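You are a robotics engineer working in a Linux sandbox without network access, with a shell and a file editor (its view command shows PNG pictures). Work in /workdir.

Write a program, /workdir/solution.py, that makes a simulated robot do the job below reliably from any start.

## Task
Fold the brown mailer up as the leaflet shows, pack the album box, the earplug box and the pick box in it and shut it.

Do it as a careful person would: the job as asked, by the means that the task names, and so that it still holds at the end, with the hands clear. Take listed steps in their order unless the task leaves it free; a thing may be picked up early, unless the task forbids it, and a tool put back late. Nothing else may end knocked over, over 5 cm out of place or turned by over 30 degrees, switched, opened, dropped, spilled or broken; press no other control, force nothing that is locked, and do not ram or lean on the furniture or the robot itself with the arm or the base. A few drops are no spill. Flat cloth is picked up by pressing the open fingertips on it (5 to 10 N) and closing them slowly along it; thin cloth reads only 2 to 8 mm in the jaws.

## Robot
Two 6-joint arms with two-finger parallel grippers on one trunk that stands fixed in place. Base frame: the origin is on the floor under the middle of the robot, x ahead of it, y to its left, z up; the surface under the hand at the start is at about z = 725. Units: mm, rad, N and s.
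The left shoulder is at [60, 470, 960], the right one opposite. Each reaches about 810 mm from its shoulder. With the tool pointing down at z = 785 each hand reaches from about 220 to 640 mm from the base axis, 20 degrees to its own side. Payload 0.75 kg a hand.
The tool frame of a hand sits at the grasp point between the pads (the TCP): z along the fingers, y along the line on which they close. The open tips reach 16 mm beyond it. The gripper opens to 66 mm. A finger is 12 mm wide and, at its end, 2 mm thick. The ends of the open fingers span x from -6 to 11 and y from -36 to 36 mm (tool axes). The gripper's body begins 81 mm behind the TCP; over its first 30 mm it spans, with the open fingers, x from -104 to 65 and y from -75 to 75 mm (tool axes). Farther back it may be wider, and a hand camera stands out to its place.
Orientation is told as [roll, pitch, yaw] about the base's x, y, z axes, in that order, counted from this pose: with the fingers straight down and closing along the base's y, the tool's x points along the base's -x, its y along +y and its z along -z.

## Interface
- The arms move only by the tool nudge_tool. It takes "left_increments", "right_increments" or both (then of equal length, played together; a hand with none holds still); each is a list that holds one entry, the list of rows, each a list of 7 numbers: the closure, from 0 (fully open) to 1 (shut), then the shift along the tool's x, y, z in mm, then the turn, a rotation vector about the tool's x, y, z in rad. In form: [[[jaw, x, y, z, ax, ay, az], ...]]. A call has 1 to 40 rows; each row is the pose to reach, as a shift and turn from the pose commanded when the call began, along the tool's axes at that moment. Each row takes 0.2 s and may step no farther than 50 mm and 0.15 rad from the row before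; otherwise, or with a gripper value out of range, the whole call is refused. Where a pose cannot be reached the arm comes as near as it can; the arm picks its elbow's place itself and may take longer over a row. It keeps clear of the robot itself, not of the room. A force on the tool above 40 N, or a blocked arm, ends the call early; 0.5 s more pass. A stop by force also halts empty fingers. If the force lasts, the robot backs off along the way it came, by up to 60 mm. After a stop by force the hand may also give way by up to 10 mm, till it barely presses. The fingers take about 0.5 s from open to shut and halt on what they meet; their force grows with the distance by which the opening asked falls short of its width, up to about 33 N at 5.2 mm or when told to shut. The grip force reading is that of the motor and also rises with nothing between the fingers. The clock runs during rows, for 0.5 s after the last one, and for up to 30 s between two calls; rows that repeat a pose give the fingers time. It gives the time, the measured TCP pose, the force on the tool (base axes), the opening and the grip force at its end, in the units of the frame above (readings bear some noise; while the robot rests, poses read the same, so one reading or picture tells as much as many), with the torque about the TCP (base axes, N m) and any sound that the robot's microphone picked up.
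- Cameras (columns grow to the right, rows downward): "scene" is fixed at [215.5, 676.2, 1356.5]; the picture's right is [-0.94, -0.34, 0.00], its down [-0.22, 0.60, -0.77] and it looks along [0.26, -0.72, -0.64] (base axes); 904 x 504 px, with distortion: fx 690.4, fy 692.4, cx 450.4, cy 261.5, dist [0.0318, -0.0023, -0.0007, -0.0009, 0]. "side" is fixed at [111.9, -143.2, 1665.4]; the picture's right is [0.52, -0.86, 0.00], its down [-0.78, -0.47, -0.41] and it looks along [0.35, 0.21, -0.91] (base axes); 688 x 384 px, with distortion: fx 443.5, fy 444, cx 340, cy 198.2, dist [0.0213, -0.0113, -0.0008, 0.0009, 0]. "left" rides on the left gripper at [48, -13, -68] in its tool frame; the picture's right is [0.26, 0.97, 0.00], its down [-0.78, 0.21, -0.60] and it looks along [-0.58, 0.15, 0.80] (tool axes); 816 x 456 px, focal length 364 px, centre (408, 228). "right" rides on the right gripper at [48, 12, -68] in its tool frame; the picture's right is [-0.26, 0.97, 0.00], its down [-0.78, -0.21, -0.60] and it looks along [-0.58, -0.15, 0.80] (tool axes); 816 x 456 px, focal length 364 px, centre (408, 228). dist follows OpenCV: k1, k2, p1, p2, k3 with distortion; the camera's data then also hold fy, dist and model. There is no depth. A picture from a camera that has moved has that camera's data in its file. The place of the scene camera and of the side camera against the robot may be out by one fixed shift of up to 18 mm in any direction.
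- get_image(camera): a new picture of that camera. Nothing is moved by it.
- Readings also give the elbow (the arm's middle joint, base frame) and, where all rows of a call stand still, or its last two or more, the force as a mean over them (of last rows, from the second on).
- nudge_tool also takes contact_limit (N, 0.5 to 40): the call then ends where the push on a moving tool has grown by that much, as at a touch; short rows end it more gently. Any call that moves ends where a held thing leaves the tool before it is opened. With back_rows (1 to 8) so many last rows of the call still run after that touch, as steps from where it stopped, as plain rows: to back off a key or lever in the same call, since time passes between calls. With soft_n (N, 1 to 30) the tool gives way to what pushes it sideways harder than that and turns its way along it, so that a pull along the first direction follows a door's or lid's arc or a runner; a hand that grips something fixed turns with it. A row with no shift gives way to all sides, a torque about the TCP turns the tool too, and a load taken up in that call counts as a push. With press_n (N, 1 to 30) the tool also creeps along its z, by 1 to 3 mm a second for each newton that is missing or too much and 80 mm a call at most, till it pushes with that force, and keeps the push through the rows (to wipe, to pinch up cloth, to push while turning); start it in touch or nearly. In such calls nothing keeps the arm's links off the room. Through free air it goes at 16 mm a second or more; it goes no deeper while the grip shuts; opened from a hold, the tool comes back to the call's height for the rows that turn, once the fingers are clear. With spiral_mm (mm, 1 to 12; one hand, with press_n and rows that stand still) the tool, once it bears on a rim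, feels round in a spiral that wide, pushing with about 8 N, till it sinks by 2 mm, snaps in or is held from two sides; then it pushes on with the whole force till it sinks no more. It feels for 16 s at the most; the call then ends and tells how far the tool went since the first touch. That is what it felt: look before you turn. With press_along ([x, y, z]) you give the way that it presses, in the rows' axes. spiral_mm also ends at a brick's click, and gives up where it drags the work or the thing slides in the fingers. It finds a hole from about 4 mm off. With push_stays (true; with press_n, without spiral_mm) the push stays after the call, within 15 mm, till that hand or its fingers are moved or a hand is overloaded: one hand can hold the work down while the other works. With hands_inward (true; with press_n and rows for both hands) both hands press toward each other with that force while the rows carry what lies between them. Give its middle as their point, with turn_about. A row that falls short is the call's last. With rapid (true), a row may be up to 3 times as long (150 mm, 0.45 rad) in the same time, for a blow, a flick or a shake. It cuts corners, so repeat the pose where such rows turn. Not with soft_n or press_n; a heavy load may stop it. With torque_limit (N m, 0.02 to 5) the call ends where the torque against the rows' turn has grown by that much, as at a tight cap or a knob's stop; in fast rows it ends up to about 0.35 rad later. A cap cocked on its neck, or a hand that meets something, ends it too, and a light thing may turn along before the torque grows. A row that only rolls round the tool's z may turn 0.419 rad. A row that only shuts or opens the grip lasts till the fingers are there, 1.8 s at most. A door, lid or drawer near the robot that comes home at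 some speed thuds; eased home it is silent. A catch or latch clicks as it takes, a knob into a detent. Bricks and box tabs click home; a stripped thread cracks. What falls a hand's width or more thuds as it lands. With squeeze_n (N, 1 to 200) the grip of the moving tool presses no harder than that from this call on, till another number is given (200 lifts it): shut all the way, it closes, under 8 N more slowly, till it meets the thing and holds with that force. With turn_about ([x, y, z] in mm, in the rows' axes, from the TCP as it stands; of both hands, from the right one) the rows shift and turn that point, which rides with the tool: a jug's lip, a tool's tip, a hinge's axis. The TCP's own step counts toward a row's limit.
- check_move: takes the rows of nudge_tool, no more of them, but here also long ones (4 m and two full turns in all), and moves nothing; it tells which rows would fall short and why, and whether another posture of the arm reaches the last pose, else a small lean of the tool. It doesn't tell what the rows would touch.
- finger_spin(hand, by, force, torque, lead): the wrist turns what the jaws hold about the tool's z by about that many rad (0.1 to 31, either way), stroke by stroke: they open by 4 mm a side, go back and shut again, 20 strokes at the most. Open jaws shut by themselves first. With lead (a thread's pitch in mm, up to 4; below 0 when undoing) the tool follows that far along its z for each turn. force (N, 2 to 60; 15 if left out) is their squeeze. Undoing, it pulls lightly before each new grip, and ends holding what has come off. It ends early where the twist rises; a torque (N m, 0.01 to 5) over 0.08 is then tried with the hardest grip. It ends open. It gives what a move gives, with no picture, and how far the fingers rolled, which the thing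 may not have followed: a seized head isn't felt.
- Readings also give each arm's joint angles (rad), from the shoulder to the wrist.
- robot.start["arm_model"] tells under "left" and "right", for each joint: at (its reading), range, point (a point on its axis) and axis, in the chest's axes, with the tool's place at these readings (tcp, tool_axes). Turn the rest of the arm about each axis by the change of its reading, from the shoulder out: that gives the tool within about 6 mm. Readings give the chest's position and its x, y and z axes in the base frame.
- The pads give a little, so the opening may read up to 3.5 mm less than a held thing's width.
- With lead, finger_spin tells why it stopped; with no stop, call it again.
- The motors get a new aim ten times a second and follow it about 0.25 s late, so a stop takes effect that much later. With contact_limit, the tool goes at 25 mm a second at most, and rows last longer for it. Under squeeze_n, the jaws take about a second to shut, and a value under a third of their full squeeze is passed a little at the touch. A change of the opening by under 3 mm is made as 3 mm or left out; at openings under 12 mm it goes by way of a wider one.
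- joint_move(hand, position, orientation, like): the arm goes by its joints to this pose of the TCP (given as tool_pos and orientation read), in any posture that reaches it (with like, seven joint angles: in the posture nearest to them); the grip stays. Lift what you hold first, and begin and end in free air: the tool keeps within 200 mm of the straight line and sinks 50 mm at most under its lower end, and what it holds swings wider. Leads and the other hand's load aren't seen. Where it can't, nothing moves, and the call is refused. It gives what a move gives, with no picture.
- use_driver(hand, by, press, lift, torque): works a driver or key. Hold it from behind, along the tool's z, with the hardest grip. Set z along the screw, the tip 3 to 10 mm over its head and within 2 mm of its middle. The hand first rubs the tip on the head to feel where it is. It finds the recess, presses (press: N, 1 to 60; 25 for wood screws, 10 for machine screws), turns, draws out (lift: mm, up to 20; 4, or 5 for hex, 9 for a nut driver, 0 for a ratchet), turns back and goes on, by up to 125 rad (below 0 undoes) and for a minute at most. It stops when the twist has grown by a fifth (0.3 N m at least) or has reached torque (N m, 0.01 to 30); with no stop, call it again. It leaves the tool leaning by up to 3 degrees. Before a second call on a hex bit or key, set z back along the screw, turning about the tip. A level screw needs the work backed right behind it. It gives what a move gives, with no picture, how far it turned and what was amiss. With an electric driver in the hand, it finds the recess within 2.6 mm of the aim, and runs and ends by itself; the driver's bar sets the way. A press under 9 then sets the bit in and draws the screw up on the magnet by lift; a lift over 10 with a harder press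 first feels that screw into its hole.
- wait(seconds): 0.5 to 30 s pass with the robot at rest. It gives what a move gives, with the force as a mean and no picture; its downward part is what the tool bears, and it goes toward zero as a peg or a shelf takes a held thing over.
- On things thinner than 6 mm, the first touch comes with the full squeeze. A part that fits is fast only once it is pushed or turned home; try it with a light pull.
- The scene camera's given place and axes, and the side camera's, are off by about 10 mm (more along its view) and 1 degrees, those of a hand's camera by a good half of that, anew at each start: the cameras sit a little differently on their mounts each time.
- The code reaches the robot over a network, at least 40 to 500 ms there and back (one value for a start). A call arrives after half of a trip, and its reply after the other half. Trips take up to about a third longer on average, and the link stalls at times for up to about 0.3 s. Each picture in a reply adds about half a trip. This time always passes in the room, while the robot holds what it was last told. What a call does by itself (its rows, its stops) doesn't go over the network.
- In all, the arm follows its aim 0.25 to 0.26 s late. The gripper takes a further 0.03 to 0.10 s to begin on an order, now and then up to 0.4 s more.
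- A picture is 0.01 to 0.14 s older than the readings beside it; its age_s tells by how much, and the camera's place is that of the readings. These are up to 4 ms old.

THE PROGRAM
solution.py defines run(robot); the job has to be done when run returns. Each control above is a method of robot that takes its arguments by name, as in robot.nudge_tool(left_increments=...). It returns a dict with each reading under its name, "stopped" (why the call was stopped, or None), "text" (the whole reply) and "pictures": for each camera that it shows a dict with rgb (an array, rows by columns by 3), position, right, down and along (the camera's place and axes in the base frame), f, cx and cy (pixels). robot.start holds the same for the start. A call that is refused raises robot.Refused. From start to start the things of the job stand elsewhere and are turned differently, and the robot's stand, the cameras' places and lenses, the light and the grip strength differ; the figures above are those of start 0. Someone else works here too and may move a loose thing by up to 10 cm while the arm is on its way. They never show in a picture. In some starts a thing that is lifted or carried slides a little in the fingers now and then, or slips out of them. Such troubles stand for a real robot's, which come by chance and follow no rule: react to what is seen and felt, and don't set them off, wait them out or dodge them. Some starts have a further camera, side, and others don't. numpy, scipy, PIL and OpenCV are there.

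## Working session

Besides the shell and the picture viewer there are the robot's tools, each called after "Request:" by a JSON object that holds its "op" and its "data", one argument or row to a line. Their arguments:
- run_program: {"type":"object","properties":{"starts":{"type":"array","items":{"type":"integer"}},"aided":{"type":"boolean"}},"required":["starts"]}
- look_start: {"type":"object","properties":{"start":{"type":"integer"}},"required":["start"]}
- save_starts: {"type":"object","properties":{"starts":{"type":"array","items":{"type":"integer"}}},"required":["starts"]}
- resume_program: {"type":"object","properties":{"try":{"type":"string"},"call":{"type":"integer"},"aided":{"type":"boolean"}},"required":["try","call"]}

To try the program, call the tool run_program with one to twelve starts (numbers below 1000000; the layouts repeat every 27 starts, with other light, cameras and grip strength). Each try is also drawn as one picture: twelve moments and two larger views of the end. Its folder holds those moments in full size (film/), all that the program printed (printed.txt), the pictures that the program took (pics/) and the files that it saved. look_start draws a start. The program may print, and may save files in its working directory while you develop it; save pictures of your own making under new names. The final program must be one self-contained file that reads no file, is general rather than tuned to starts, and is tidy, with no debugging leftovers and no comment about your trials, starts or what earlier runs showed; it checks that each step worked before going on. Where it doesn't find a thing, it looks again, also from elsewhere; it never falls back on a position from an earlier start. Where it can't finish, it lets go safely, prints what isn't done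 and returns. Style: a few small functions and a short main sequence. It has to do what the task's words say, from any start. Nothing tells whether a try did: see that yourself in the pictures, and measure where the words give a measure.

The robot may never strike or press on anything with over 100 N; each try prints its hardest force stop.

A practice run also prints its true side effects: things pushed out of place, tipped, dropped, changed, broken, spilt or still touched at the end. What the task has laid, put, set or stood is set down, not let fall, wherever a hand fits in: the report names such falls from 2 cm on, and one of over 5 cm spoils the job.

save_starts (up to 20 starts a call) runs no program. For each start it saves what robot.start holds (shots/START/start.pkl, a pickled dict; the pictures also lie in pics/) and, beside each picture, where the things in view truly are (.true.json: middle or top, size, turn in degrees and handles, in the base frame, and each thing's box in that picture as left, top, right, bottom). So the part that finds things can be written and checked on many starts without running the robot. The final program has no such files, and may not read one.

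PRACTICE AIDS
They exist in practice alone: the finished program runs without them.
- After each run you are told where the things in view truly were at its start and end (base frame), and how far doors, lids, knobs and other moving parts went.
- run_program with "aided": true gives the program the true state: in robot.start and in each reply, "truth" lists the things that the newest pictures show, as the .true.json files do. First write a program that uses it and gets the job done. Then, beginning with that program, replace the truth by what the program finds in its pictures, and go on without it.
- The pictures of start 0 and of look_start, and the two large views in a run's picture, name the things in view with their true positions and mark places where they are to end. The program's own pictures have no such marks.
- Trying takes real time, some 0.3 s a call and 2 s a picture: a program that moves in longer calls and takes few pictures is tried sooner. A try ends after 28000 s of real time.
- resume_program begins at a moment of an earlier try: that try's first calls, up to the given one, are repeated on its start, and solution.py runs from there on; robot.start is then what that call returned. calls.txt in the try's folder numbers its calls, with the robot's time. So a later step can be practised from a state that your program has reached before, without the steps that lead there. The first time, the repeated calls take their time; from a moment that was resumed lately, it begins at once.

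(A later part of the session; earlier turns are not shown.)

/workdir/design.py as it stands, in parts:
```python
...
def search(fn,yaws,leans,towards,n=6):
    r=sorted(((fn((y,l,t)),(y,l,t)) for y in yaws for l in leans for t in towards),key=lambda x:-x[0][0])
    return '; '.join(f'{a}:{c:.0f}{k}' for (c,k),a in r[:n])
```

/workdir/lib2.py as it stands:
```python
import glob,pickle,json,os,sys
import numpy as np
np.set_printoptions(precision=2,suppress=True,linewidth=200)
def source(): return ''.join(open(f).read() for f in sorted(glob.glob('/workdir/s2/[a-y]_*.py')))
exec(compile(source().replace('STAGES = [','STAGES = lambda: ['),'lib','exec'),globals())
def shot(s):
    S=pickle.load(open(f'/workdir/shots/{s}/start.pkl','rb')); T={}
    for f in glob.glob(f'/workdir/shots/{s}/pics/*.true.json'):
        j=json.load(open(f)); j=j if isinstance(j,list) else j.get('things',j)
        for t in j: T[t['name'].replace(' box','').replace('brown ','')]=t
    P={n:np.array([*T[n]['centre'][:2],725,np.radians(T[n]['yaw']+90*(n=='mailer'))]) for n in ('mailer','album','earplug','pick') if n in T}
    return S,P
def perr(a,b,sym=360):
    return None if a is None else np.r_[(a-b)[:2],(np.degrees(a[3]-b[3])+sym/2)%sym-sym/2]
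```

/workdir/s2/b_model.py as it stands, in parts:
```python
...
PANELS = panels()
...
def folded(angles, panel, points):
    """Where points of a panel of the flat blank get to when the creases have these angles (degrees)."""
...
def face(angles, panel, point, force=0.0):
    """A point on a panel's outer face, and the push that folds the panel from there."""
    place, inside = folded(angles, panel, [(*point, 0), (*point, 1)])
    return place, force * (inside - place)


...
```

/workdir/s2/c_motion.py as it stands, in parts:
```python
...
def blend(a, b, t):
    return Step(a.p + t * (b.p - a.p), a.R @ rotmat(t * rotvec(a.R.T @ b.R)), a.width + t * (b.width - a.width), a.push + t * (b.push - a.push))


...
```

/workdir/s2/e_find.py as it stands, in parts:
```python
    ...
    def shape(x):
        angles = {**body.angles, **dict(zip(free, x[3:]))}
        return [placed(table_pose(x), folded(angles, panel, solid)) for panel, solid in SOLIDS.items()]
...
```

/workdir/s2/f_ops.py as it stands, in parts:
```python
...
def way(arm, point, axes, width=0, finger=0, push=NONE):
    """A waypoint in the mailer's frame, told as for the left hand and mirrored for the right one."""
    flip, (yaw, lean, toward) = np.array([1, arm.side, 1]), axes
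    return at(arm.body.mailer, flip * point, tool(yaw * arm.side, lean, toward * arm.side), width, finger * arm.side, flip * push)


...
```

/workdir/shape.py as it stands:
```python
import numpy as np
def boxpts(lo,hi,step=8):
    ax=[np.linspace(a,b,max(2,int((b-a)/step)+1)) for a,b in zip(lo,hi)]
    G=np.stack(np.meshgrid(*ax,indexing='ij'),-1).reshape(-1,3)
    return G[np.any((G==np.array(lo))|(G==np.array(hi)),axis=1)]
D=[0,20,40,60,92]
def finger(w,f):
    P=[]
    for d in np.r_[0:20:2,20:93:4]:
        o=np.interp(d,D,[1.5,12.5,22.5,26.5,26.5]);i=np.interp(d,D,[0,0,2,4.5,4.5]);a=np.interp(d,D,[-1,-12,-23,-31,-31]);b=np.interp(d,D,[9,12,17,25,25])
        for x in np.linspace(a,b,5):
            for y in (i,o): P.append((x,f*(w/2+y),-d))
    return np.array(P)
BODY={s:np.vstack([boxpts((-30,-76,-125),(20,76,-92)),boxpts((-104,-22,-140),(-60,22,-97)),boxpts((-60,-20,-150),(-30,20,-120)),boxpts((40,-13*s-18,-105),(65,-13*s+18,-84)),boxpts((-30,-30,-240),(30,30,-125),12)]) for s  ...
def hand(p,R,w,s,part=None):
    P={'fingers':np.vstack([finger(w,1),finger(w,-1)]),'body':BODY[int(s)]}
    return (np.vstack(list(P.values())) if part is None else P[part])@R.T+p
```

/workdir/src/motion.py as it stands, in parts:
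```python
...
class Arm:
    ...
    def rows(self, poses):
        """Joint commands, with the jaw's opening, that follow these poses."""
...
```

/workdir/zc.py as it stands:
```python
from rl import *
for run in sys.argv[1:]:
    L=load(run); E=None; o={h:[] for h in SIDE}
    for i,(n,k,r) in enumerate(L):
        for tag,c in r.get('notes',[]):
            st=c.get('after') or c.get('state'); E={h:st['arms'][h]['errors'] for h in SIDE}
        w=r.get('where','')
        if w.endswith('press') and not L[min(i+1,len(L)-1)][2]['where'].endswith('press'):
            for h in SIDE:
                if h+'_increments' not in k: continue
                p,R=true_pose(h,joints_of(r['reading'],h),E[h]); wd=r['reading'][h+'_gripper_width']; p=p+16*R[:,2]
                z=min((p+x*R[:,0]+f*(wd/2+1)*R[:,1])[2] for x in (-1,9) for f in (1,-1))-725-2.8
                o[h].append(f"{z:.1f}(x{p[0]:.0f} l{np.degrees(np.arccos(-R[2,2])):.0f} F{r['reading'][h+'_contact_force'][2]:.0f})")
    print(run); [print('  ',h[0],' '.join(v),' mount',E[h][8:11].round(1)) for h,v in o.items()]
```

Request:
{"op": "run_program", "data": {
  "starts": [1,4,11,16,21],
  "aided": true
}}

```text
start 1: the program ran to its end; ended at 552 s after 234 calls; force stops 1, the hardest at 40 N; side effects: none; picture: runs/047_start1/film.png
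truly, at the start (base frame, mm): brown mailer middle [243.0, 2.0, 726.0], turned -115.0 degrees; album box middle [514.0, 132.0, 733.0], turned -80.0 degrees; brown mailer inside top [247.0, 0.0, 728.0], turned -115.0 degrees; earplug box middle [521.0, -287.0, 733.0], turned -21.0 degrees; pick box middle [403.0, 146.0, 733.0], turned -35.0 degrees; brown mailer left inner wall middle [325.0, 180.0, 726.0], turned to -0.0 degrees (shut 90.0, open 0.0); brown mailer left wall top middle [309.0, 146.0, 726.0], turned to -0.0 degrees (shut 90.0, open 0.0); brown mailer right lid wing middle [354.0, -156.0, 726.0], turned to 0.0 degrees (shut 90.0, open 0.0); brown mailer left back ear middle [361.0, 60.0, 726.0], turned to 0.0 degrees (shut 90.0, open 0.0); brown mailer left outer wall middle [293.0, 110.0, 726.0], turned to -0.0 degrees (shut 90.0, open 0.0); brown mailer right back ear middle [276.0, -125.0, 726.0], turned to 0.0 degrees (shut 90.0, open 0.0); brown mailer lid middle [396.0, -68.0, 726.0], turned to -0.0 degrees (shut 90.0, open 0.0); brown mailer left lid wing middle [435.0, 22.0, 726.0], turned to 0.0 degrees (shut 90.0, open 0.0); brown mailer tuck flap middle [467.0, -101.0, 726.0], turned to -0.0 degrees (shut 90.0, open 0.0); brown mailer back wall middle [320.0, -33.0, 726.0], turned to -0.0 degrees (shut 90.0, open 0.0); brown mailer left front ear middle [210.0, 129.0, 726.0], turned to -0.0 degrees (shut 90.0, open 0.0)
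truly, at the end (base frame, mm): brown mailer middle [449.0, -66.0, 727.0], turned -123.0 degrees; album box middle [512.0, 284.0, 733.0], turned 180.0 degrees; brown mailer inside top [452.0, -68.0, 728.0], turned -123.0 degrees; earplug box middle [521.0, -287.0, 733.0], turned -21.0 degrees; pick box middle [612.0, 283.0, 733.0], turned 179.0 degrees; brown mailer right lid wing middle [442.0, -178.0, 844.0], turned to 0.3 degrees (shut 90.0, open 0.0); brown mailer left front ear middle [449.0, 43.0, 764.0], turned to 58.3 degrees (shut 90.0, open 0.0); brown mailer left lid wing middle [548.0, -13.0, 844.0], turned to -1.2 degrees (shut 90.0, open 0.0); brown mailer right back ear middle [445.0, -182.0, 760.0], turned to -25.1 degrees (shut 90.0, open 0.0); brown mailer tuck flap middle [498.0, -98.0, 924.0], turned to 0.5 degrees (shut 90.0, open 0.0); brown mailer right inner wall middle [343.0, -230.0, 727.0], turned to -0.0 degrees (shut 90.0, open 0.0); brown mailer right wall top middle [364.0, -199.0, 727.0], turned to 0.8 degrees (shut 90.0, open 0.0); brown mailer lid middle [495.0, -96.0, 845.0], turned to -0.3 degrees (shut 90.0, open 0.0); brown mailer right outer wall middle [385.0, -166.0, 727.0], turned to -0.0 degrees (shut 90.0, open 0.0); brown mailer left wall top middle [535.0, 67.0, 727.0], turned to 0.2 degrees (shut 90.0, open 0.0); brown mailer left inner wall middle [555.0, 99.0, 727.0], turned to 0.3 degrees (shut 90.0, open 0.0)
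truly, parts that move: brown mailer left inner wall turns from 90 (shut) to 0 (open) degrees: -0 at the start, -0 to 1.3 on the way, 0.3 at the end; brown mailer left wall top turns from 90 (shut) to 0 (open) degrees: -0 at the start, -0 to 2.1 on the way, 0.2 at the end; brown mailer right lid wing turns from 90 (shut) to 0 (open) degrees: 0 at the start, 0 to 0.3 on the way, 0.3 at the end; brown mailer left back ear turns from 90 (shut) to 0 (open) degrees: 0 at the start, -49.6 to 51.3 on the way, -25.1 at the end; brown mailer left outer wall turns from 90 (shut) to 0 (open) degrees: -0 at the start, -2.4 to 0.1 on the way, 0.1 at the end; brown mailer right back ear turns from 90 (shut) to 0 (open) degrees: 0 at the start, -49.4 to 0.1 on the way, -25.1 at the end; brown mailer lid turns from 90 (shut) to 0 (open) degrees: -0 at the start, -2.2 to 9.3 on the way, -0.3 at the end; brown mailer left lid wing turns from 90 (shut) to 0 (open) degrees: 0 at the start, -5.9 to 1.5 on the way, -1.2 at the end
199 attempt/wrapped/stand_walls/overfold STOP stopped in row 5 (left hand): the force on the tool passed its limit a
stand_walls: stopped in row 5 (left hand): the force on the tool passed its limit at 40 N (the readings are from after the stop); the commanded pose is now the measured one
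stand_walls: left hand out of reach, approached as far as the arm can
stand_walls: left hand out of reach, approached as far as the arm can
FAILED 234 attempt/recover/look_again/wrapped/wrapped/inspect/look_round/look stand_walls
cpu 38

start 4: the program ran to its end; ended at 932 s after 398 calls; force stops 0; side effects: none; picture: runs/047_start4/film.png
truly, at the start (base frame, mm): brown mailer middle [315.0, 23.0, 726.0], turned -104.0 degrees; album box middle [482.0, 296.0, 733.0], turned 154.0 degrees; brown mailer inside top [319.0, 22.0, 728.0], turned -104.0 degrees; earplug box middle [451.0, -234.0, 733.0], turned -67.0 degrees; pick box middle [528.0, 191.0, 733.0], turned -15.0 degrees; brown mailer right back ear middle [371.0, -95.0, 726.0], turned to 0.0 degrees (shut 90.0, open 0.0); brown mailer right outer wall middle [287.0, -93.0, 726.0], turned to -0.0 degrees (shut 90.0, open 0.0); brown mailer right wall top middle [277.0, -131.0, 726.0], turned to -0.0 degrees (shut 90.0, open 0.0); brown mailer back wall middle [397.0, 3.0, 726.0], turned to -0.0 degrees (shut 90.0, open 0.0); brown mailer right lid wing middle [453.0, -112.0, 726.0], turned to 0.0 degrees (shut 90.0, open 0.0); brown mailer right inner wall middle [268.0, -167.0, 726.0], turned to -0.0 degrees (shut 90.0, open 0.0); brown mailer left inner wall middle [361.0, 213.0, 726.0], turned to -0.0 degrees (shut 90.0, open 0.0); brown mailer left wall top middle [352.0, 176.0, 726.0], turned to -0.0 degrees (shut 90.0, open 0.0); brown mailer right front ear middle [210.0, -56.0, 726.0], turned to -0.0 degrees (shut 90.0, open 0.0); brown mailer lid middle [477.0, -17.0, 726.0], turned to -0.0 degrees (shut 90.0, open 0.0); brown mailer left outer wall middle [343.0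, 138.0, 726.0], turned to -0.0 degrees (shut 90.0, open 0.0)
truly, at the end (base frame, mm): brown mailer middle [371.0, 3.0, 726.0], turned -90.0 degrees; album box middle [501.0, 304.0, 733.0], turned 151.0 degrees; brown mailer inside top [375.0, 3.0, 728.0], turned -90.0 degrees; earplug box middle [519.0, -299.0, 733.0], turned 1.0 degrees; pick box middle [612.0, 344.0, 733.0], turned 1.0 degrees; brown mailer right lid wing middle [432.0, -95.0, 843.0], turned to 0.1 degrees (shut 90.0, open 0.0); brown mailer left lid wing middle [433.0, 101.0, 843.0], turned to -0.5 degrees (shut 90.0, open 0.0); brown mailer left front ear middle [309.0, 87.0, 764.0], turned to 80.9 degrees (shut 90.0, open 0.0); brown mailer right inner wall middle [370.0, -193.0, 727.0], turned to -0.1 degrees (shut 90.0, open 0.0); brown mailer left inner wall middle [372.0, 199.0, 727.0], turned to 0.0 degrees (shut 90.0, open 0.0); brown mailer right wall top middle [370.0, -155.0, 727.0], turned to 1.2 degrees (shut 90.0, open 0.0); brown mailer left wall top middle [372.0, 161.0, 727.0], turned to 0.4 degrees (shut 90.0, open 0.0); brown mailer right front ear middle [295.0, -98.0, 748.0], turned to 0.9 degrees (shut 90.0, open 0.0); brown mailer right back ear middle [432.0, -97.0, 759.0], turned to -24.0 degrees (shut 90.0, open 0.0); brown mailer left back ear middle [433.0, 103.0, 759.0], turned to -24.0 degrees (shut 90.0, open 0.0); brown mailer right outer wall middle [370.0, -116.0, 726.0], turned to -0.0 degrees (shut 90.0, open 0.0)
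truly, parts that move: brown mailer right back ear turns from 90 (shut) to 0 (open) degrees: 0 at the start, -49.9 to 0.1 on the way, -24 at the end; brown mailer right outer wall turns from 90 (shut) to 0 (open) degrees: -0 at the start, -0.1 to 0.9 on the way, -0 at the end; brown mailer right wall top turns from 90 (shut) to 0 (open) degrees: -0 at the start, -0 to 1.8 on the way, 1.2 at the end; brown mailer back wall turns from 90 (shut) to 0 (open) degrees: -0 at the start, -0 to 155.1 on the way, 84.2 at the end; brown mailer right lid wing turns from 90 (shut) to 0 (open) degrees: 0 at the start, 0 to 0.1 on the way, 0.1 at the end; brown mailer right inner wall turns from 90 (shut) to 0 (open) degrees: -0 at the start, -0.1 to -0 on the way, -0.1 at the end; brown mailer left inner wall turns from 90 (shut) to 0 (open) degrees: -0 at the start, -0 to 1.3 on the way, 0 at the end; brown mailer left wall top turns from 90 (shut) to 0 (open) degrees: -0 at the start, -0 to 1.5 on the way, 0.4 at the end
stand_walls: these creases did not stay folded: ['front']
stand_walls: these creases did not stay folded: ['front']
stand_walls: these creases did not stay folded: ['front']
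FAILED 398 attempt/recover/look_again/wrapped/wrapped/inspect/look_round/look stand_walls
cpu 73

start 11: the program ran to its end; ended at 956 s after 356 calls; force stops 0; side effects: none; picture: runs/047_start11/film.png
truly, at the start (base frame, mm): brown mailer middle [362.0, -7.0, 726.0], turned -56.0 degrees; album box middle [466.0, 290.0, 733.0], turned -95.0 degrees; brown mailer inside top [366.0, -5.0, 728.0], turned -56.0 degrees; earplug box middle [597.0, -161.0, 733.0], turned 3.0 degrees; pick box middle [663.0, 268.0, 733.0], turned -50.0 degrees; brown mailer left lid wing middle [446.0, 167.0, 726.0], turned to 0.0 degrees (shut 90.0, open 0.0); brown mailer front wall middle [293.0, -54.0, 726.0], turned to 0.0 degrees (shut 90.0, open 0.0); brown mailer right front ear middle [350.0, -138.0, 726.0], turned to -0.0 degrees (shut 90.0, open 0.0); brown mailer left front ear middle [237.0, 31.0, 726.0], turned to -0.0 degrees (shut 90.0, open 0.0); brown mailer left back ear middle [375.0, 123.0, 726.0], turned to 0.0 degrees (shut 90.0, open 0.0); brown mailer right outer wall middle [429.0, -106.0, 726.0], turned to -0.0 degrees (shut 90.0, open 0.0); brown mailer tuck flap middle [567.0, 131.0, 726.0], turned to -0.0 degrees (shut 90.0, open 0.0); brown mailer lid middle [501.0, 86.0, 726.0], turned to -0.0 degrees (shut 90.0, open 0.0); brown mailer left outer wall middle [296.0, 92.0, 726.0], turned to -0.0 degrees (shut 90.0, open 0.0); brown mailer left inner wall middle [253.0, 155.0, 726.0], turned to -0.0 degrees (shut 90.0, open 0.0); brown mailer right wall top middle [451.0, -138.0, 726.0], turned to -0.0 degrees (shut 90.0, open 0.0)
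truly, at the end (base frame, mm): brown mailer middle [367.0, -3.0, 727.0], turned -91.0 degrees; album box middle [502.0, 296.0, 733.0], turned 150.0 degrees; brown mailer inside top [371.0, -3.0, 728.0], turned -91.0 degrees; earplug box middle [507.0, -304.0, 733.0], turned 30.0 degrees; pick box middle [663.0, 268.0, 733.0], turned -50.0 degrees; brown mailer left lid wing middle [421.0, 94.0, 844.0], turned to -0.9 degrees (shut 90.0, open 0.0); brown mailer right lid wing middle [418.0, -101.0, 844.0], turned to 0.1 degrees (shut 90.0, open 0.0); brown mailer left front ear middle [297.0, 97.0, 754.0], turned to 29.5 degrees (shut 90.0, open 0.0); brown mailer right inner wall middle [364.0, -199.0, 727.0], turned to -0.1 degrees (shut 90.0, open 0.0); brown mailer left inner wall middle [369.0, 193.0, 727.0], turned to 0.5 degrees (shut 90.0, open 0.0); brown mailer left wall top middle [369.0, 155.0, 727.0], turned to 0.5 degrees (shut 90.0, open 0.0); brown mailer right wall top middle [364.0, -161.0, 727.0], turned to 1.2 degrees (shut 90.0, open 0.0); brown mailer left back ear middle [428.0, 96.0, 760.0], turned to -25.4 degrees (shut 90.0, open 0.0); brown mailer right back ear middle [425.0, -103.0, 760.0], turned to -25.4 degrees (shut 90.0, open 0.0); brown mailer right front ear middle [288.0, -103.0, 746.0], turned to 0.0 degrees (shut 90.0, open 0.0); brown mailer left outer wall middle [368.0, 116.0, 727.0], turned to 0.0 degrees (shut 90.0, open 0.0)
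truly, parts that move: brown mailer left lid wing turns from 90 (shut) to 0 (open) degrees: 0 at the start, -3.4 to 0.1 on the way, -0.9 at the end; brown mailer front wall turns from 90 (shut) to 0 (open) degrees: 0 at the start, 0 to 100.1 on the way, 34.2 at the end; brown mailer right front ear turns from 90 (shut) to 0 (open) degrees: -0 at the start, -0 to 0.1 on the way, 0 at the end; brown mailer left front ear turns from 90 (shut) to 0 (open) degrees: -0 at the start, -0 to 53.8 on the way, 29.5 at the end; brown mailer left back ear turns from 90 (shut) to 0 (open) degrees: 0 at the start, -50 to 54.4 on the way, -25.4 at the end; brown mailer right outer wall turns from 90 (shut) to 0 (open) degrees: -0 at the start, -0.1 to 1.4 on the way, -0 at the end; brown mailer tuck flap turns from 90 (shut) to 0 (open) degrees: -0 at the start, -0 to 0.8 on the way, 0.7 at the end; brown mailer lid turns from 90 (shut) to 0 (open) degrees: -0 at the start, -0.4 to 12.5 on the way, 3.1 at the end
stand_walls: these creases did not stay folded: ['front']
stand_walls: these creases did not stay folded: ['front']
stand_walls: these creases did not stay folded: ['front']
FAILED 356 attempt/recover/look_again/wrapped/wrapped/inspect/look_round/look stand_walls
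cpu 47

start 16: the program ran to its end; ended at 560 s after 264 calls; force stops 1, the hardest at 42 N; side effects: none; picture: runs/047_start16/film.png
truly, at the start (base frame, mm): brown mailer middle [340.0, 93.0, 726.0], turned -105.0 degrees; album box middle [327.0, 356.0, 733.0], turned 5.0 degrees; brown mailer inside top [344.0, 92.0, 728.0], turned -105.0 degrees; earplug box middle [473.0, -208.0, 733.0], turned -33.0 degrees; pick box middle [498.0, 308.0, 733.0], turned -103.0 degrees; brown mailer left inner wall middle [391.0, 282.0, 726.0], turned to -0.0 degrees (shut 90.0, open 0.0); brown mailer left wall top middle [381.0, 246.0, 726.0], turned to -0.0 degrees (shut 90.0, open 0.0); brown mailer right wall top middle [299.0, -59.0, 726.0], turned to -0.0 degrees (shut 90.0, open 0.0); brown mailer right outer wall middle [309.0, -22.0, 726.0], turned to -0.0 degrees (shut 90.0, open 0.0); brown mailer right inner wall middle [289.0, -96.0, 726.0], turned to -0.0 degrees (shut 90.0, open 0.0); brown mailer right front ear middle [233.0, 17.0, 726.0], turned to -0.0 degrees (shut 90.0, open 0.0); brown mailer left outer wall middle [371.0, 208.0, 726.0], turned to -0.0 degrees (shut 90.0, open 0.0); brown mailer right back ear middle [394.0, -26.0, 726.0], turned to 0.0 degrees (shut 90.0, open 0.0); brown mailer left front ear middle [286.0, 213.0, 726.0], turned to -0.0 degrees (shut 90.0, open 0.0); brown mailer left back ear middle [447.0, 170.0, 726.0], turned to 0.0 degrees (shut 90.0, open 0.0); brown mailer front wall middle [259.0, 115.0, 726.0], turned to 0.0 degrees (shut 90.0, open 0.0)
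truly, at the end (base frame, mm): brown mailer middle [476.0, -63.0, 726.0], turned -125.0 degrees; album box middle [486.0, 363.0, 733.0], turned 0.0 degrees; brown mailer inside top [479.0, -65.0, 728.0], turned -125.0 degrees; earplug box middle [535.0, -278.0, 733.0], turned 31.0 degrees; pick box middle [550.0, 301.0, 733.0], turned 180.0 degrees; brown mailer right lid wing middle [468.0, -178.0, 843.0], turned to 0.1 degrees (shut 90.0, open 0.0); brown mailer right back ear middle [468.0, -179.0, 759.0], turned to -24.6 degrees (shut 90.0, open 0.0); brown mailer left front ear middle [471.0, 62.0, 750.0], turned to 26.4 degrees (shut 90.0, open 0.0); brown mailer tuck flap middle [531.0, -102.0, 923.0], turned to 0.4 degrees (shut 90.0, open 0.0); brown mailer left lid wing middle [582.0, -18.0, 843.0], turned to -1.2 degrees (shut 90.0, open 0.0); brown mailer lid middle [525.0, -98.0, 844.0], turned to -0.3 degrees (shut 90.0, open 0.0); brown mailer right wall top middle [385.0, -192.0, 727.0], turned to 0.7 degrees (shut 90.0, open 0.0); brown mailer right inner wall middle [363.0, -223.0, 727.0], turned to -0.1 degrees (shut 90.0, open 0.0); brown mailer right outer wall middle [407.0, -160.0, 727.0], turned to 0.0 degrees (shut 90.0, open 0.0); brown mailer left wall top middle [567.0, 66.0, 727.0], turned to 0.6 degrees (shut 90.0, open 0.0); brown mailer left inner wall middle [589.0, 97.0, 728.0], turned to 0.7 degrees (shut 90.0, open 0.0)
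truly, parts that move: brown mailer left inner wall turns from 90 (shut) to 0 (open) degrees: -0 at the start, -0 to 1.3 on the way, 0.7 at the end; brown mailer left wall top turns from 90 (shut) to 0 (open) degrees: -0 at the start, -0 to 1.5 on the way, 0.6 at the end; brown mailer right wall top turns from 90 (shut) to 0 (open) degrees: -0 at the start, -0 to 2.1 on the way, 0.7 at the end; brown mailer right outer wall turns from 90 (shut) to 0 (open) degrees: -0 at the start, -0.6 to 1 on the way, 0 at the end; brown mailer right inner wall turns from 90 (shut) to 0 (open) degrees: -0 at the start, -0.1 to -0 on the way, -0.1 at the end; brown mailer right front ear turns from 90 (shut) to 0 (open) degrees: -0 at the start, -0 to 0.1 on the way, 0 at the end; brown mailer left outer wall turns from 90 (shut) to 0 (open) degrees: -0 at the start, -1.3 to 0.2 on the way, 0.2 at the end; brown mailer right back ear turns from 90 (shut) to 0 (open) degrees: 0 at the start, -50.5 to 0.2 on the way, -24.6 at the end
229 attempt/wrapped/stand_walls/overfold STOP stopped in row 17 (left hand): the force on the tool passed its limit 
stand_walls: stopped in row 17 (left hand): the force on the tool passed its limit at 42 N (the readings are from after the stop); the commanded pose is now the measured one
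stand_walls: left hand out of reach, approached as far as the arm can
stand_walls: left hand out of reach, approached as far as the arm can
FAILED 264 attempt/recover/look_again/wrapped/wrapped/inspect/look_round/look stand_walls
cpu 41

start 21: the program ran to its end; ended at 665 s after 292 calls; force stops 1, the hardest at 40 N; side effects: none; picture: runs/047_start21/film.png
truly, at the start (base frame, mm): brown mailer middle [347.0, 9.0, 726.0], turned -91.0 degrees; album box middle [275.0, 307.0, 733.0], turned 87.0 degrees; brown mailer inside top [351.0, 9.0, 728.0], turned -91.0 degrees; earplug box middle [574.0, -264.0, 733.0], turned 62.0 degrees; pick box middle [545.0, 206.0, 733.0], turned 86.0 degrees; brown mailer right outer wall middle [345.0, -110.0, 726.0], turned to -0.0 degrees (shut 90.0, open 0.0); brown mailer right wall top middle [344.0, -149.0, 726.0], turned to -0.0 degrees (shut 90.0, open 0.0); brown mailer right front ear middle [262.0, -90.0, 726.0], turned to -0.0 degrees (shut 90.0, open 0.0); brown mailer right back ear middle [428.0, -94.0, 726.0], turned to 0.0 degrees (shut 90.0, open 0.0); brown mailer right inner wall middle [343.0, -187.0, 726.0], turned to -0.0 degrees (shut 90.0, open 0.0); brown mailer front wall middle [263.0, 11.0, 726.0], turned to 0.0 degrees (shut 90.0, open 0.0); brown mailer back wall middle [432.0, 7.0, 726.0], turned to -0.0 degrees (shut 90.0, open 0.0); brown mailer right lid wing middle [511.0, -93.0, 726.0], turned to 0.0 degrees (shut 90.0, open 0.0); brown mailer left inner wall middle [352.0, 205.0, 726.0], turned to -0.0 degrees (shut 90.0, open 0.0); brown mailer lid middle [515.0, 5.0, 726.0], turned to -0.0 degrees (shut 90.0, open 0.0); brown mailer left wall top middle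 [351.0, 167.0, 726.0], turned to -0.0 degrees (shut 90.0, open 0.0)
truly, at the end (base frame, mm): brown mailer middle [340.0, -117.0, 726.0], turned -44.0 degrees; album box middle [501.0, 301.0, 733.0], turned 150.0 degrees; brown mailer inside top [343.0, -114.0, 728.0], turned -44.0 degrees; earplug box middle [574.0, -264.0, 733.0], turned 62.0 degrees; pick box middle [611.0, 332.0, 733.0], turned 180.0 degrees; brown mailer left lid wing middle [321.0, 6.0, 841.0], turned to -1.2 degrees (shut 90.0, open 0.0); brown mailer right front ear middle [364.0, -239.0, 751.0], turned to 0.5 degrees (shut 90.0, open 0.0); brown mailer left back ear middle [309.0, -3.0, 759.0], turned to -8.5 degrees (shut 90.0, open 0.0); brown mailer front wall middle [290.0, -169.0, 752.0], turned to 46.8 degrees (shut 90.0, open 0.0); brown mailer tuck flap middle [402.0, -52.0, 920.0], turned to 0.6 degrees (shut 90.0, open 0.0); brown mailer right lid wing middle [463.0, -130.0, 841.0], turned to 0.1 degrees (shut 90.0, open 0.0); brown mailer left inner wall middle [198.0, 18.0, 727.0], turned to 0.5 degrees (shut 90.0, open 0.0); brown mailer lid middle [392.0, -62.0, 842.0], turned to 3.9 degrees (shut 90.0, open 0.0); brown mailer left wall top middle [226.0, -8.0, 727.0], turned to 0.6 degrees (shut 90.0, open 0.0); brown mailer right outer wall middle [427.0, -198.0, 727.0], turned to 0.1 degrees (shut 90.0, open 0.0); brown mailer right wall top middle [455.0, -225.0, 727.0], turned to 0.9 degrees (shut 90.0, open 0.0)
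truly, parts that move: brown mailer right outer wall turns from 90 (shut) to 0 (open) degrees: -0 at the start, -0.1 to 2.4 on the way, 0.1 at the end; brown mailer right wall top turns from 90 (shut) to 0 (open) degrees: -0 at the start, -0 to 2.4 on the way, 0.9 at the end; brown mailer right front ear turns from 90 (shut) to 0 (open) degrees: -0 at the start, -0 to 0.6 on the way, 0.5 at the end; brown mailer right back ear turns from 90 (shut) to 0 (open) degrees: 0 at the start, -42.9 to 0.1 on the way, -19.9 at the end; brown mailer right inner wall turns from 90 (shut) to 0 (open) degrees: -0 at the start, -0 to -0 on the way, -0 at the end; brown mailer front wall turns from 90 (shut) to 0 (open) degrees: 0 at the start, 0 to 98.4 on the way, 46.8 at the end; brown mailer back wall turns from 90 (shut) to 0 (open) degrees: -0 at the start, -0 to 153 on the way, 75.7 at the end; brown mailer right lid wing turns from 90 (shut) to 0 (open) degrees: 0 at the start, 0 to 0.1 on the way, 0.1 at the end
Trying again: the pick box is not where it was seen
225 attempt/wrapped/stand_walls/overfold STOP stopped in row 8 (left hand): the force on the tool passed its limit a
stand_walls: stopped in row 8 (left hand): the force on the tool passed its limit at 40 N (the readings are from after the stop); the commanded pose is now the measured one
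fold_ears: left hand out of reach, approached as far as the arm can
FAILED 292 attempt/recover/look_again/wrapped/wrapped/inspect/look_round/look the mailer does not look as it should
cpu 48
```

```bash
cd /workdir; for s in 1 11 21; do echo == $s; python3 tr.py 047_start$s 0 232 "front,back,lid,Lfe" | grep -E "overfold|swing" | head -16 | cut -c1-130; done
```

```text
== 1
== 11
== 21Traceback (most recent call last):
  File "/workdir/tr.py", line 22, in <module>
    if __name__=='__main__': trace(sys.argv[1],int(sys.argv[2]),int(sys.argv[3]))
                             ~~~~~^^^^^^^^^^^^^^^^^^^^^^^^^^^^^^^^^^^^^^^^^^^^^^^
  File "/workdir/tr.py", line 10, in trace
    o=f"{i} {r['where'].split('/')[-1][:11]} "
             ~^^^^^^^^^
KeyError: 'where'
Traceback (most recent call last):
  File "/workdir/tr.py", line 22, in <module>
    if __name__=='__main__': trace(sys.argv[1],int(sys.argv[2]),int(sys.argv[3]))
                             ~~~~~^^^^^^^^^^^^^^^^^^^^^^^^^^^^^^^^^^^^^^^^^^^^^^^
  File "/workdir/tr.py", line 10, in trace
    o=f"{i} {r['where'].split('/')[-1][:11]} "
             ~^^^^^^^^^
KeyError: 'where'
Traceback (most recent call last):
  File "/workdir/tr.py", line 22, in <module>
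    if __name__=='__main__': trace(sys.argv[1],int(sys.argv[2]),int(sys.argv[3]))
                             ~~~~~^^^^^^^^^^^^^^^^^^^^^^^^^^^^^^^^^^^^^^^^^^^^^^^
  File "/workdir/tr.py", line 10, in trace
    o=f"{i} {r['where'].split('/')[-1][:11]} "
             ~^^^^^^^^^
KeyError: 'where'
```

```bash
cd /workdir; python3 zc.py 047_start1 047_start4 047_start11 047_start16 047_start21 | sed 's/(x[0-9]* /(/g' | cut -c1-150; python3 an3.py 047_start4 047_start16 | grep -v -E "find|sight|slipped" | cut -c1-170 | awk '/==/{n=0} n++<12'
```

```text
047_start1
   l -1.2(l25 F16) 0.1(l25 F16) 0.9(l39 F20)  mount [-3.6  4.3 11.9]
   r -2.3(l24 F23) -0.9(l25 F16) -1.0(l25 F19) 0.3(l25 F21) -0.3(l39 F16) -0.6(l25 F17) -0.2(l0 F21) -0.4(l39 F27)  mount [-5.1  4.4 -1.9]
047_start4
   l -3.5(l24 F17) 0.2(l25 F8) 1.1(l39 F19) 1.3(l38 F18) 0.9(l38 F16) 1.1(l39 F17)  mount [-5.4  3.6  4. ]
   r -2.5(l25 F14) -0.4(l25 F13) -0.8(l25 F21) -0.4(l25 F22) -1.0(l25 F18) -0.2(l39 F17) -1.1(l25 F16) -0.9(l25 F19) -1.3(l25 F18) -0.6(l0 F20) -0.8(l
047_start11
   l 1.4(l26 F16) 0.4(l25 F12) 0.9(l39 F20) -0.3(l38 F15) 0.6(l38 F15)  mount [-1.9 -1.5 -2.1]
   r -0.7(l25 F15) 0.0(l25 F10) -0.1(l25 F22) 0.3(l25 F19) -0.1(l25 F18) -0.6(l39 F19) 0.2(l25 F19) 0.2(l25 F23) 0.4(l0 F22) -0.2(l39 F15) -0.9(l38 F2
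047_start16
   l 0.8(l26 F17) 0.9(l25 F11) -0.8(l39 F13)  mount [-0.5 -1.8  0. ]
   r -4.7(l24 F18) -1.0(l25 F9) -0.9(l25 F20) -1.0(l25 F18) -1.9(l38 F12) -1.4(l25 F21) -1.7(l25 F18) -0.4(l0 F24) -1.4(l38 F23)  mount [ 4.4 -6.4 -1.
047_start21
   l 1.9(l27 F18) 0.4(l25 F10) -0.3(l39 F14) 0.2(l39 F15)  mount [ 0.4 -1.9 10.3]
   r 2.2(l26 F18) -0.1(l25 F13) 0.8(l25 F20) 0.3(l25 F19) -0.7(l25 F20) -1.2(l38 F14) -1.1(l25 F20) 0.2(l0 F22) -1.3(l38 F24) -0.6(l38 F14) -1.2(l38 F
== 047_start4
107 ['wrapped'] lr M315,23,-14 e[-0.2, -0.3, -0.0] 
117 ['wrapped'] lr M315,2,0 e[0.1, 0.5, -0.5] back=?/0 Lbe=0/2 
131 ['wrapped'] lr M315,2,0 e[0.4, 0.6, -0.5] back=?/0 Lbe=0/1 
145 ['wrapped'] lr M315,3,0 e[1.1, 0.6, -0.6] back=?/0 Lbe=20/19 
160 ['wrapped'] lr M316,4,0 e[-0.1, 0.0, -0.7] back=?/36 Lbe=22/23 
170 ['wrapped'] lr M366,1,0 e[0.2, -0.1, -0.3] back=?/31 Lbe=21/21 
184 ['wrapped'] lr M366,1,0 e[0.4, 0.1, -0.2] back=?/31 Lfe=0/1 Lbe=21/25 
198 ['wrapped'] lr M366,3,0 e[0.6, -0.2, -0.4] back=?/31 Lfe=0/0 Lbe=21/22 
212 ['wrapped'] lr M367,4,0 e[-0.2, 0.0, -0.6] back=?/31 Lfe=20/18 Lbe=21/22 
228 ['wrapped'] lr M371,2,-2 e[0.6, 0.4, -0.4] front=?/54 back=?/31 Lfe=20/20 Lbe=21/24 
238 ['wrapped'] lr M368,0,1 e[0.2, 0.3, -0.7] front=?/54 back=?/32 Lfe=20/20 Lbe=21/23 
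== 047_start16
112 ['wrapped'] lr M340,93,-15 e[0.1, -0.5, -0.1] 
122 ['wrapped'] lr M340,7,-2 e[-0.6, -0.4, 0.2] back=?/0 Lbe=0/-2 
136 ['wrapped'] lr M340,8,-2 e[-0.7, -1.2, 0.1] back=?/0 Lbe=21/16 
151 ['wrapped'] lr M340,7,-2 e[-0.1, 0.1, -0.2] back=?/35 Lbe=22/22 
161 ['wrapped'] lr M363,1,0 e[0.0, 0.5, 0.1] back=?/32 Lbe=22/22 
175 ['wrapped'] lr M364,1,0 e[0.0, 0.3, 0.2] back=?/32 Lfe=4/3 Lbe=22/21 
189 ['wrapped'] lr M365,3,0 e[-0.5, -0.0, -0.0] back=?/32 Lfe=25/24 Lbe=22/21 
205 ['wrapped'] lr M368,2,-1 e[-0.7, 0.2, -0.2] front=?/54 back=?/32 Lfe=24/23 Lbe=22/20 
216 ['wrapped'] l M369,3,-2 e[-1.0, 0.6, 0.7] front=54/55 back=67/68 Lfe=24/24 Lbe=?/20 
225 ['wrapped'] l M369,3,-2 e[0.5, -0.2, 0.5] front=50/51 back=89/89 Lfe=20/19 Lbe=?/-24 Rbe=-25/-27 
240 ['recover'] lr M476,-63,-35 e[-0.8, 0.1, -0.1] front=25/25 back=85/85 Lfe=26/21 Lbe=?/-22 Rbe=-25/-24 
```

```bash
cd /workdir; sed -i "s/r\['where'\].split/r.get('where','').split/" tr.py; for s in 1 11 21; do echo == $s; python3 tr.py 047_start$s 0 232 "front,back,lid,Lfe" | grep -E "overfold|swing" | head -16 | cut -c1-130; done;  python3 tr.py 047_start4 118 160 | grep -E "prise|raise|press"
```

```text
== 1
180 swing_lid l(230,54,43.3)(198,43,62.5)F(-5,3,1) |M366,-6,-2 lid=-2 back=22 front=55
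181 swing_lid l(-80,52,131.1)(-119,54,128.1)F(2,-1,3) |M366,-6,-2 lid=9 Lfe=21 front=55
182 swing_lid l(54,192,168.4)(15,192,167.7)F(5,-1,-3) |M367,-6,-2 back=68 front=55
188 overfold l(91,64,71.4)F(-6,3,1) |M367,-6,-2 back=68
189 overfold l(10,18,44.0)F(3,3,0) |M367,-6,-2 lid=2 back=136 front=55
190 overfold l(-2,16,27.4)F(6,3,18) |M366,-6,-2 back=155 front=53
191 overfold l(43,215,129.1)F(6,-1,-2) |M366,-6,-2 back=90
197 overfold l(-108,82,22.9)F(-11,31,11) |M381,-19,-4 Lfe=77 front=25
198 overfold l(-99,90,41.0)F(-3,32,15) |M451,-65,-31 back=88 Lfe=63 front=40
199 overfold l(-102,91,38.3)F(-4,4,5) |M452,-67,-32 back=88 Lfe=62 front=37 STOP
== 11
211 swing_lid l(211,51,89.2)(179,40,108.7)F(-8,5,1) |M365,-3,0 front=54 back=33
212 swing_lid l(-81,50,131.0)(-120,52,128.2)F(2,0,2) |M365,-3,0 t2 front=54 Lfe=23 lid=12
213 swing_lid l(52,189,167.5)(13,190,166.9)F(5,-1,-3) |M365,-3,0 front=54 back=67
219 overfold l(95,64,72.6)F(-7,4,2) |M365,-3,0 lid=5 back=67
220 overfold l(10,17,46.3)F(-0,5,0) |M365,-3,0 front=54 lid=5 back=135
221 overfold l(-3,15,28.6)F(5,4,17) |M365,-3,0 front=50 lid=3 back=155
222 overfold l(43,215,129.9)F(5,-1,-3) |M365,-3,0 back=90
228 overfold l(-95,46,36.8)F(-1,2,1) |M368,-5,-1 front=31 Lfe=24 back=89
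229 overfold l(-1,21,39.6)F(-2,7,2) |M368,-5,-1 front=43 Lfe=24 lid=3 back=89
230 overfold l(15,22,7.3)F(-3,4,12) |M368,-5,-1 front=43 Lfe=24 lid=3 back=89
231 overfold l(-73,195,99.3)F(4,-2,-1) |M368,-5,-1 Lfe=24
== 21
199 swing_lid l(213,50,85.2)(180,39,105.1)F(-9,4,2) |M369,0,-2 back=33
200 swing_lid l(-80,51,131.4)(-120,53,128.7)F(2,-0,3) |M369,0,-2 t2 front=53 lid=14 Lfe=24
201 swing_lid l(55,190,168.8)(15,191,168.1)F(1,-1,-1) |M369,0,-2 front=53 back=65
207 overfold l(94,64,72.2)F(-1,1,1) |M369,0,-2 back=65 lid=5
208 overfold l(10,17,44.2)F(3,2,-2) |M369,0,-2 front=53 back=135 lid=6
209 overfold l(-2,15,28.0)F(6,3,17) |M369,0,-2 front=52 back=153 lid=5
210 overfold l(42,213,130.8)F(7,-2,-2) |M369,0,-2 back=89
216 overfold l(-93,82,24.6)F(-12,30,10) |M376,-11,-1 front=35 Lfe=77
217 overfold l(-23,34,40.8)F(-3,8,2) |M391,-19,-5 front=41 back=88 lid=4 Lfe=70
218 overfold l(-8,41,4.4)F(-4,8,10) |M391,-19,-5 front=37 back=88 Lfe=70
219 overfold l(-100,207,99.2)F(2,-2,-1) |M391,-18,-5 front=41 back=88 Lfe=70
225 overfold l(-89,82,26.5)F(2,-1,-2) |M397,-24,-6 front=41 Lfe=81 STOP
119 press r(105,-31,9.3)(58,-31,9.1)F(-5,-5,2) |M315,2,0 
120 press r(105,-30,4.1)(59,-30,4.2)F(-2,-8,21) |M315,2,0 
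122 prise_ear l(83,133,6.3)(83,95,23.6)F(-4,4,2) |M315,2,0 
123 prise_ear l(84,123,2.0)(84,86,19.1)F(-4,18,11) |M315,2,0 
124 prise_ear l(72,97,33.3)(70,62,49.6)F(-1,1,-4) |M315,2,0 
125 prise_ear l(83,140,87.0)(83,105,103.4)F(4,-2,-4) |M315,2,0 
133 press r(104,-30,9.2)(58,-30,9.2)F(-4,-4,1) |M315,2,0 
134 press r(104,-30,4.5)(58,-30,4.6)F(-4,-9,22) |M315,3,0 
136 prise_ear l(83,132,4.8)(82,94,22.1)F(-2,2,1) |M315,3,0 
137 prise_ear l(84,122,1.5)(83,86,18.5)F(-5,18,8) |M315,3,0 
138 prise_ear l(83,108,34.7)(83,72,51.0)F(-2,7,1) |M315,3,0 Lbe=48
139 prise_ear l(84,139,87.2)(84,104,103.6)F(5,-3,-4) |M315,3,0 Lbe=20
147 press r(0,-23,9.3)(-46,-23,9.3)F(-2,-2,3) |M315,3,0 Lbe=20
148 press r(-2,-25,4.0)(-48,-24,4.2)F(-1,-2,18) |M316,4,0 Lbe=20
150 raise_wall l(104,139,7.8)(105,104,55.9)F(-4,1,2) |M316,4,0 Lbe=20
151 raise_wall l(103,75,3.3)(102,39,52.3)F(-4,9,1) |M316,4,0 back=5 Lbe=33
152 raise_wall l(63,70,50.2)(38,42,98.0)F(9,1,-8) |M316,4,0 back=83 Lbe=23 Lwing=-7
153 raise_wall l(97,70,29.8)(97,41,82.0)F(-1,1,0) |M316,4,0 back=40 Lbe=24
154 raise_wall l(98,166,69.6)(97,136,121.7)F(3,-1,-4) |M316,4,0 back=36 Lbe=22
```

```bash
cd /workdir; cat > pr.py <<'E'
import subprocess,sys,re
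for run in sys.argv[1:]:
    o=subprocess.run(['python3','tr.py',run,'0','999','Lfe,Lbe'],capture_output=True,text=True).stdout.split('\n')
    P=[l for l in o if 'prise_ear' in l]
    for i in range(0,len(P)-3,4):
        g=lambda l:re.search(r'l(\([^)]*\))\([^)]*\)(F\([^)]*\))',l).groups()
        print(run,P[i].split()[0],g(P[i])[0],*g(P[i+1]),g(P[i+2])[0],P[i+2].split('|')[1])
E
python3 pr.py 045_start0 045_start18 045_start20 046_start4 046_start7 046_start11 046_start16 046_start21 047_start1 047_start4 047_start11 047_start16 047_start21; grep -l "dwell" runs/02*/printed.txt
```

```text
045_start0 119 (81,131,6.0) (81,124,0.9) F(-2,16,10) (80,106,37.4) M314,-4,0 Lbe=53
045_start0 158 (-82,130,6.4) (-81,126,1.5) F(-1,16,9) (-82,108,37.9) M363,-8,-1 Lbe=24 Lfe=55
045_start18 102 (82,131,6.1) (83,125,0.4) F(-5,20,11) (83,107,37.2) M282,-3,1 Lbe=54
045_start18 141 (-82,131,5.5) (-81,125,1.2) F(-3,20,13) (-82,107,37.5) M359,-4,-1 Lbe=24 Lfe=55
045_start20 99 (80,131,5.9) (79,124,-0.9) F(-3,16,8) (79,106,35.8) M341,7,-2 Lbe=53
045_start20 138 (-85,129,5.8) (-86,120,0.8) F(-0,17,12) (-86,105,34.6) M370,7,-1 Lfe=51 Lbe=24
046_start4 116 (82,129,6.5) (82,121,2.8) F(-4,18,11) (80,108,34.6) M316,10,0 Lbe=48
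046_start7 97 (82,131,5.3) (83,121,1.2) F(-1,15,9) (75,100,33.7) M286,10,-2 Lbe=4
046_start7 111 (83,132,5.6) (82,121,0.7) F(-0,15,6) (75,102,31.6) M286,10,-2 Lbe=57
046_start11 108 (84,129,7.6) (83,124,0.4) F(-5,18,9) (84,107,36.9) M340,-10,3 Lbe=53
046_start11 147 (-78,131,7.0) (-80,125,1.8) F(-1,16,6) (-87,103,34.2) M371,-4,0 Lfe=4 Lbe=24
046_start11 161 (-78,130,7.2) (-81,123,2.0) F(-2,18,11) (-86,107,32.0) M371,-4,0 Lfe=52 Lbe=24
046_start16 116 (80,132,7.4) (80,124,2.0) F(-3,15,10) (68,96,33.6) M337,4,0 Lbe=4
046_start16 130 (81,130,7.2) (80,123,2.8) F(-4,17,12) (73,104,30.3) M337,5,0 Lbe=53
046_start21 87 (83,132,6.0) (81,124,0.9) F(-3,16,8) (67,96,30.6) M347,9,-1 Lbe=2
046_start21 101 (81,132,6.6) (80,124,1.2) F(-4,16,8) (70,101,28.5) M347,9,-1 Lbe=56
046_start21 140 (-84,131,6.2) (-85,123,0.2) F(-2,17,8) (-86,106,35.8) M369,1,0 Lfe=52 Lbe=26
047_start1 111 (79,130,5.0) (80,124,2.3) F(-1,16,11) (80,108,36.8) M297,3,-5 Lbe=51
047_start1 150 (-82,130,7.4) (-81,126,1.7) F(-2,18,14) (-81,110,36.7) M361,-5,0 Lbe=23 Lfe=50
047_start4 122 (83,133,6.3) (84,123,2.0) F(-4,18,11) (72,97,33.3) M315,2,0 
047_start4 136 (83,132,4.8) (84,122,1.5) F(-5,18,8) (83,108,34.7) M315,3,0 Lbe=48
047_start4 175 (-81,132,5.4) (-83,122,2.0) F(-1,16,12) (-86,104,34.3) M366,1,0 Lbe=21
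047_start4 189 (-80,130,6.2) (-83,122,2.0) F(-2,16,9) (-88,103,34.4) M366,2,0 Lbe=21
047_start4 203 (-81,131,6.3) (-82,122,2.4) F(-3,19,12) (-81,109,34.7) M366,4,0 Lfe=48 Lbe=21
047_start11 104 (82,130,4.8) (81,123,1.2) F(-1,15,10) (70,99,31.2) M336,-8,4 Lbe=4
047_start11 118 (84,132,6.2) (79,122,1.6) F(-5,14,7) (74,103,30.9) M336,-8,4 Lbe=54
047_start11 157 (-83,130,4.9) (-83,123,2.2) F(-2,17,15) (-88,103,34.7) M364,-4,0 Lfe=4 Lbe=25
047_start11 171 (-83,131,5.3) (-83,120,2.5) F(-1,17,16) (-86,103,34.9) M365,-1,0 Lfe=54 Lbe=25
047_start16 127 (81,129,7.8) (81,124,2.0) F(-7,19,10) (80,109,34.8) M340,8,-2 Lbe=49
047_start16 166 (-81,131,6.6) (-83,125,1.1) F(-2,16,9) (-88,104,35.0) M363,1,0 Lfe=4 Lbe=22
047_start16 180 (-82,131,5.9) (-83,126,0.3) F(-2,18,11) (-86,106,31.9) M364,2,0 Lfe=56 Lbe=22
047_start21 116 (82,133,6.3) (82,126,1.2) F(-5,17,10) (69,98,31.8) M335,-2,0 Lbe=3
047_start21 130 (81,131,6.9) (80,124,1.1) F(-6,18,8) (70,102,29.8) M335,-2,0 Lbe=57
047_start21 169 (-82,130,5.6) (-83,125,0.4) F(-1,17,8) (-83,107,37.0) M362,1,0 Lfe=55 Lbe=27
runs/020_start21/printed.txt
runs/022_start21/printed.txt
```

```bash
cd /workdir; python3 an3.py 047_start1 | grep -v -E "find|sight|slipped" | cut -c1-170 | head -9; cut -c1-200 runs/022_start21/printed.txt | head -24
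```

```text
== 047_start1
96 ['wrapped'] lr M243,2,-25 e[-0.4, -0.4, 0.2] 
106 ['wrapped'] lr M296,1,-5 e[-0.5, -0.0, 0.2] back=?/0 Lbe=0/-1 
120 ['wrapped'] lr M297,3,-5 e[-0.5, 0.5, 0.2] back=?/0 Lbe=22/19 
135 ['wrapped'] lr M298,3,-5 e[-0.9, 0.0, -0.2] back=?/36 Lbe=24/23 
145 ['wrapped'] lr M361,-6,-1 e[-0.6, 0.9, 0.2] back=?/32 Lbe=23/20 
159 ['wrapped'] lr M361,-5,0 e[-0.8, 0.7, -0.9] back=?/32 Lfe=22/20 Lbe=23/22 
175 ['wrapped'] lr M367,-7,-2 e[-1.5, 0.8, -0.4] front=55/67 back=?/18 Lfe=21/34 Lbe=23/21 
186 ['wrapped'] l M367,-6,-2 e[-0.4, 0.8, -0.4] front=55/55 back=68/69 Lfe=21/23 Lbe=?/15 
3 top: r(-121,-54,104) e(1,-1,0) | M367,2,-2 front=85 Lfe=-4 Ltop=4 lid=19 Rfe=-10
4 dwell: | M367,2,-2 front=85 Lbe=-2 Lfe=-4 Ltop=4 lid=19 Rfe=-10
6 free: | M367,2,-2 front=85 Lbe=8 Lfe=-4 Ltop=4 lid=9
10 gripped: r(-50,-38,46) e(1,0,-0) | M367,2,-2 back=78 front=89 Lbe=8 Lfe=-4 Ltop=4 lid=9 Rfe=-10
2.0
CHECKPOINT gripped 11
13 front ear 64: l(-30,96,32) e(-2,-0,0) | M367,0,-3 back=78 front=90 Lbe=8 Lfe=62 Ltop=4 Rfe=-10
14 front ear 140: l(-29,56,34) e(1,0,2) | M366,0,-2 back=78 front=90 Lbe=8 Lfe=153 Ltop=4 lid=8 Rfe=-10
15 free: | M366,1,-2 back=78 front=90 Lbe=8 Lfe=86 Ltop=4 Rfe=-10
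17 back ear 64: l(25,94,34) e(-3,-2,2) | M366,1,-2 back=93 front=90 Lbe=69 Lfe=86 Ltop=4 lid=8 Rfe=-10
18 back ear 140: l(47,70,34) e(18,15,2) | M376,-11,-11 back=92 front=90 Lbe=85 Lfe=86 Lwing=8 Ltop=4 lid=9 Rfe=-10
19 free: | M370,-5,-5 back=79 front=90 Lbe=47 Lfe=86 Ltop=4 Rfe=-10
CHECKPOINT ears 20
```

```bash
cd /workdir; cat > pen.py <<'E'
from lib2 import *
import shape
class B: mailer=np.zeros(4)
class A: side=1; hand='left'; body=B
def pen(step,angles,panel,part='fingers',side=1):
    """depth by which the hand passes the panel's outer face within its outline (negative: clearance)"""
    X=shape.hand(step.p,step.R,step.width,side,part)
    o,a,b,c=folded(angles,panel,[(0,0,0),(1,0,0),(0,1,0),(0,0,1)]); Q=(X-o)@np.c_[a-o,b-o,c-o]
    poly=PANELS[panel][3].astype(np.float32); d=np.array([cv2.pointPolygonTest(poly,(float(q[0]),float(q[1])),True) for q in Q])
    m=(d>-1)&(Q[:,2]<25)
    return Q[m,2].max() if m.any() else -99
def row(angle,r,v,axes,width):
    return way(A,face({'front':angle},'front',(-49-r,v))[0],axes,width,1)
def show(rows,rest=50):
    W=[row(*r) for r in rows]
    for i in range(len(W)-1):
        for t in (0,.5):
            s=blend(W[i],W[i+1],t); a=rows[i][0]*(1-t)+t*rows[i+1][0]
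            # the angle to which the wall is really pushed
            real=next(x for x in np.arange(max(a,rest),170,1.) if pen(s,{'front':x},'front')<1 or x>a+35)
            an={'front':real,('front ear',1):22}; X=shape.hand(s.p,s.R,s.width,1)+(362,0,725)
            print(f"{a:.0f} wall {real:.0f} ear {pen(s,an,('front ear',1)):.0f} plat {np.linalg.norm(np.c_[np.maximum(X[:,0]-180,0),np.maximum(X[:,2]-833,0)],axis=1).min():.0f} z {X[:,2].min()-725:.0f}")
if __name__=='__main__':
    show([(36,55,130,(10,53,90),60),(36,55,100,(10,53,90),60),(36,55,70,(10,53,90),60),(60,55,66,(5,52,100),60),(80,55,55,(-8,44,120),44),(100,55,35,(-8,27,145),0),(122,58,20,(0,28,165),0),(135,58,10,(0,32,170),0)])
    print()
    show([(34,55,130,(0,55,90),0),(34,55,100,(0,55,90),0),(34,55,70,(0,55,90),0),(60,55,66,(0,52,105),0),(80,55,55,(0,44,122),0),(100,55,35,(0,27,145),0),(122,58,20,(0,28,165),0)])
E
python3 pen.py
```

```text
36 wall 50 ear -27 plat 32 z 31
36 wall 50 ear -17 plat 32 z 31
36 wall 50 ear -7 plat 32 z 31
36 wall 50 ear 2 plat 32 z 31
36 wall 50 ear 10 plat 32 z 31
48 wall 63 ear 7 plat 33 z 39
60 wall 74 ear 4 plat 34 z 47
70 wall 84 ear -1 plat 31 z 49
80 wall 91 ear -13 plat 26 z 52
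90 wall 97 ear -99 plat 37 z 55
100 wall 104 ear -99 plat 47 z 53
111 wall 114 ear -99 plat 53 z 51
122 wall 124 ear -99 plat 61 z 49
128 wall 130 ear -99 plat 63 z 45

34 wall 50 ear -25 plat 26 z 22
34 wall 50 ear -11 plat 26 z 22
34 wall 50 ear -1 plat 26 z 22
34 wall 50 ear 14 plat 26 z 22
34 wall 60 ear 9 plat 26 z 22
47 wall 72 ear -1 plat 23 z 33
60 wall 75 ear 1 plat 22 z 44
70 wall 82 ear -1 plat 24 z 49
80 wall 89 ear -5 plat 27 z 53
90 wall 96 ear -99 plat 38 z 53
100 wall 104 ear -99 plat 49 z 54
111 wall 114 ear -99 plat 55 z 51
```

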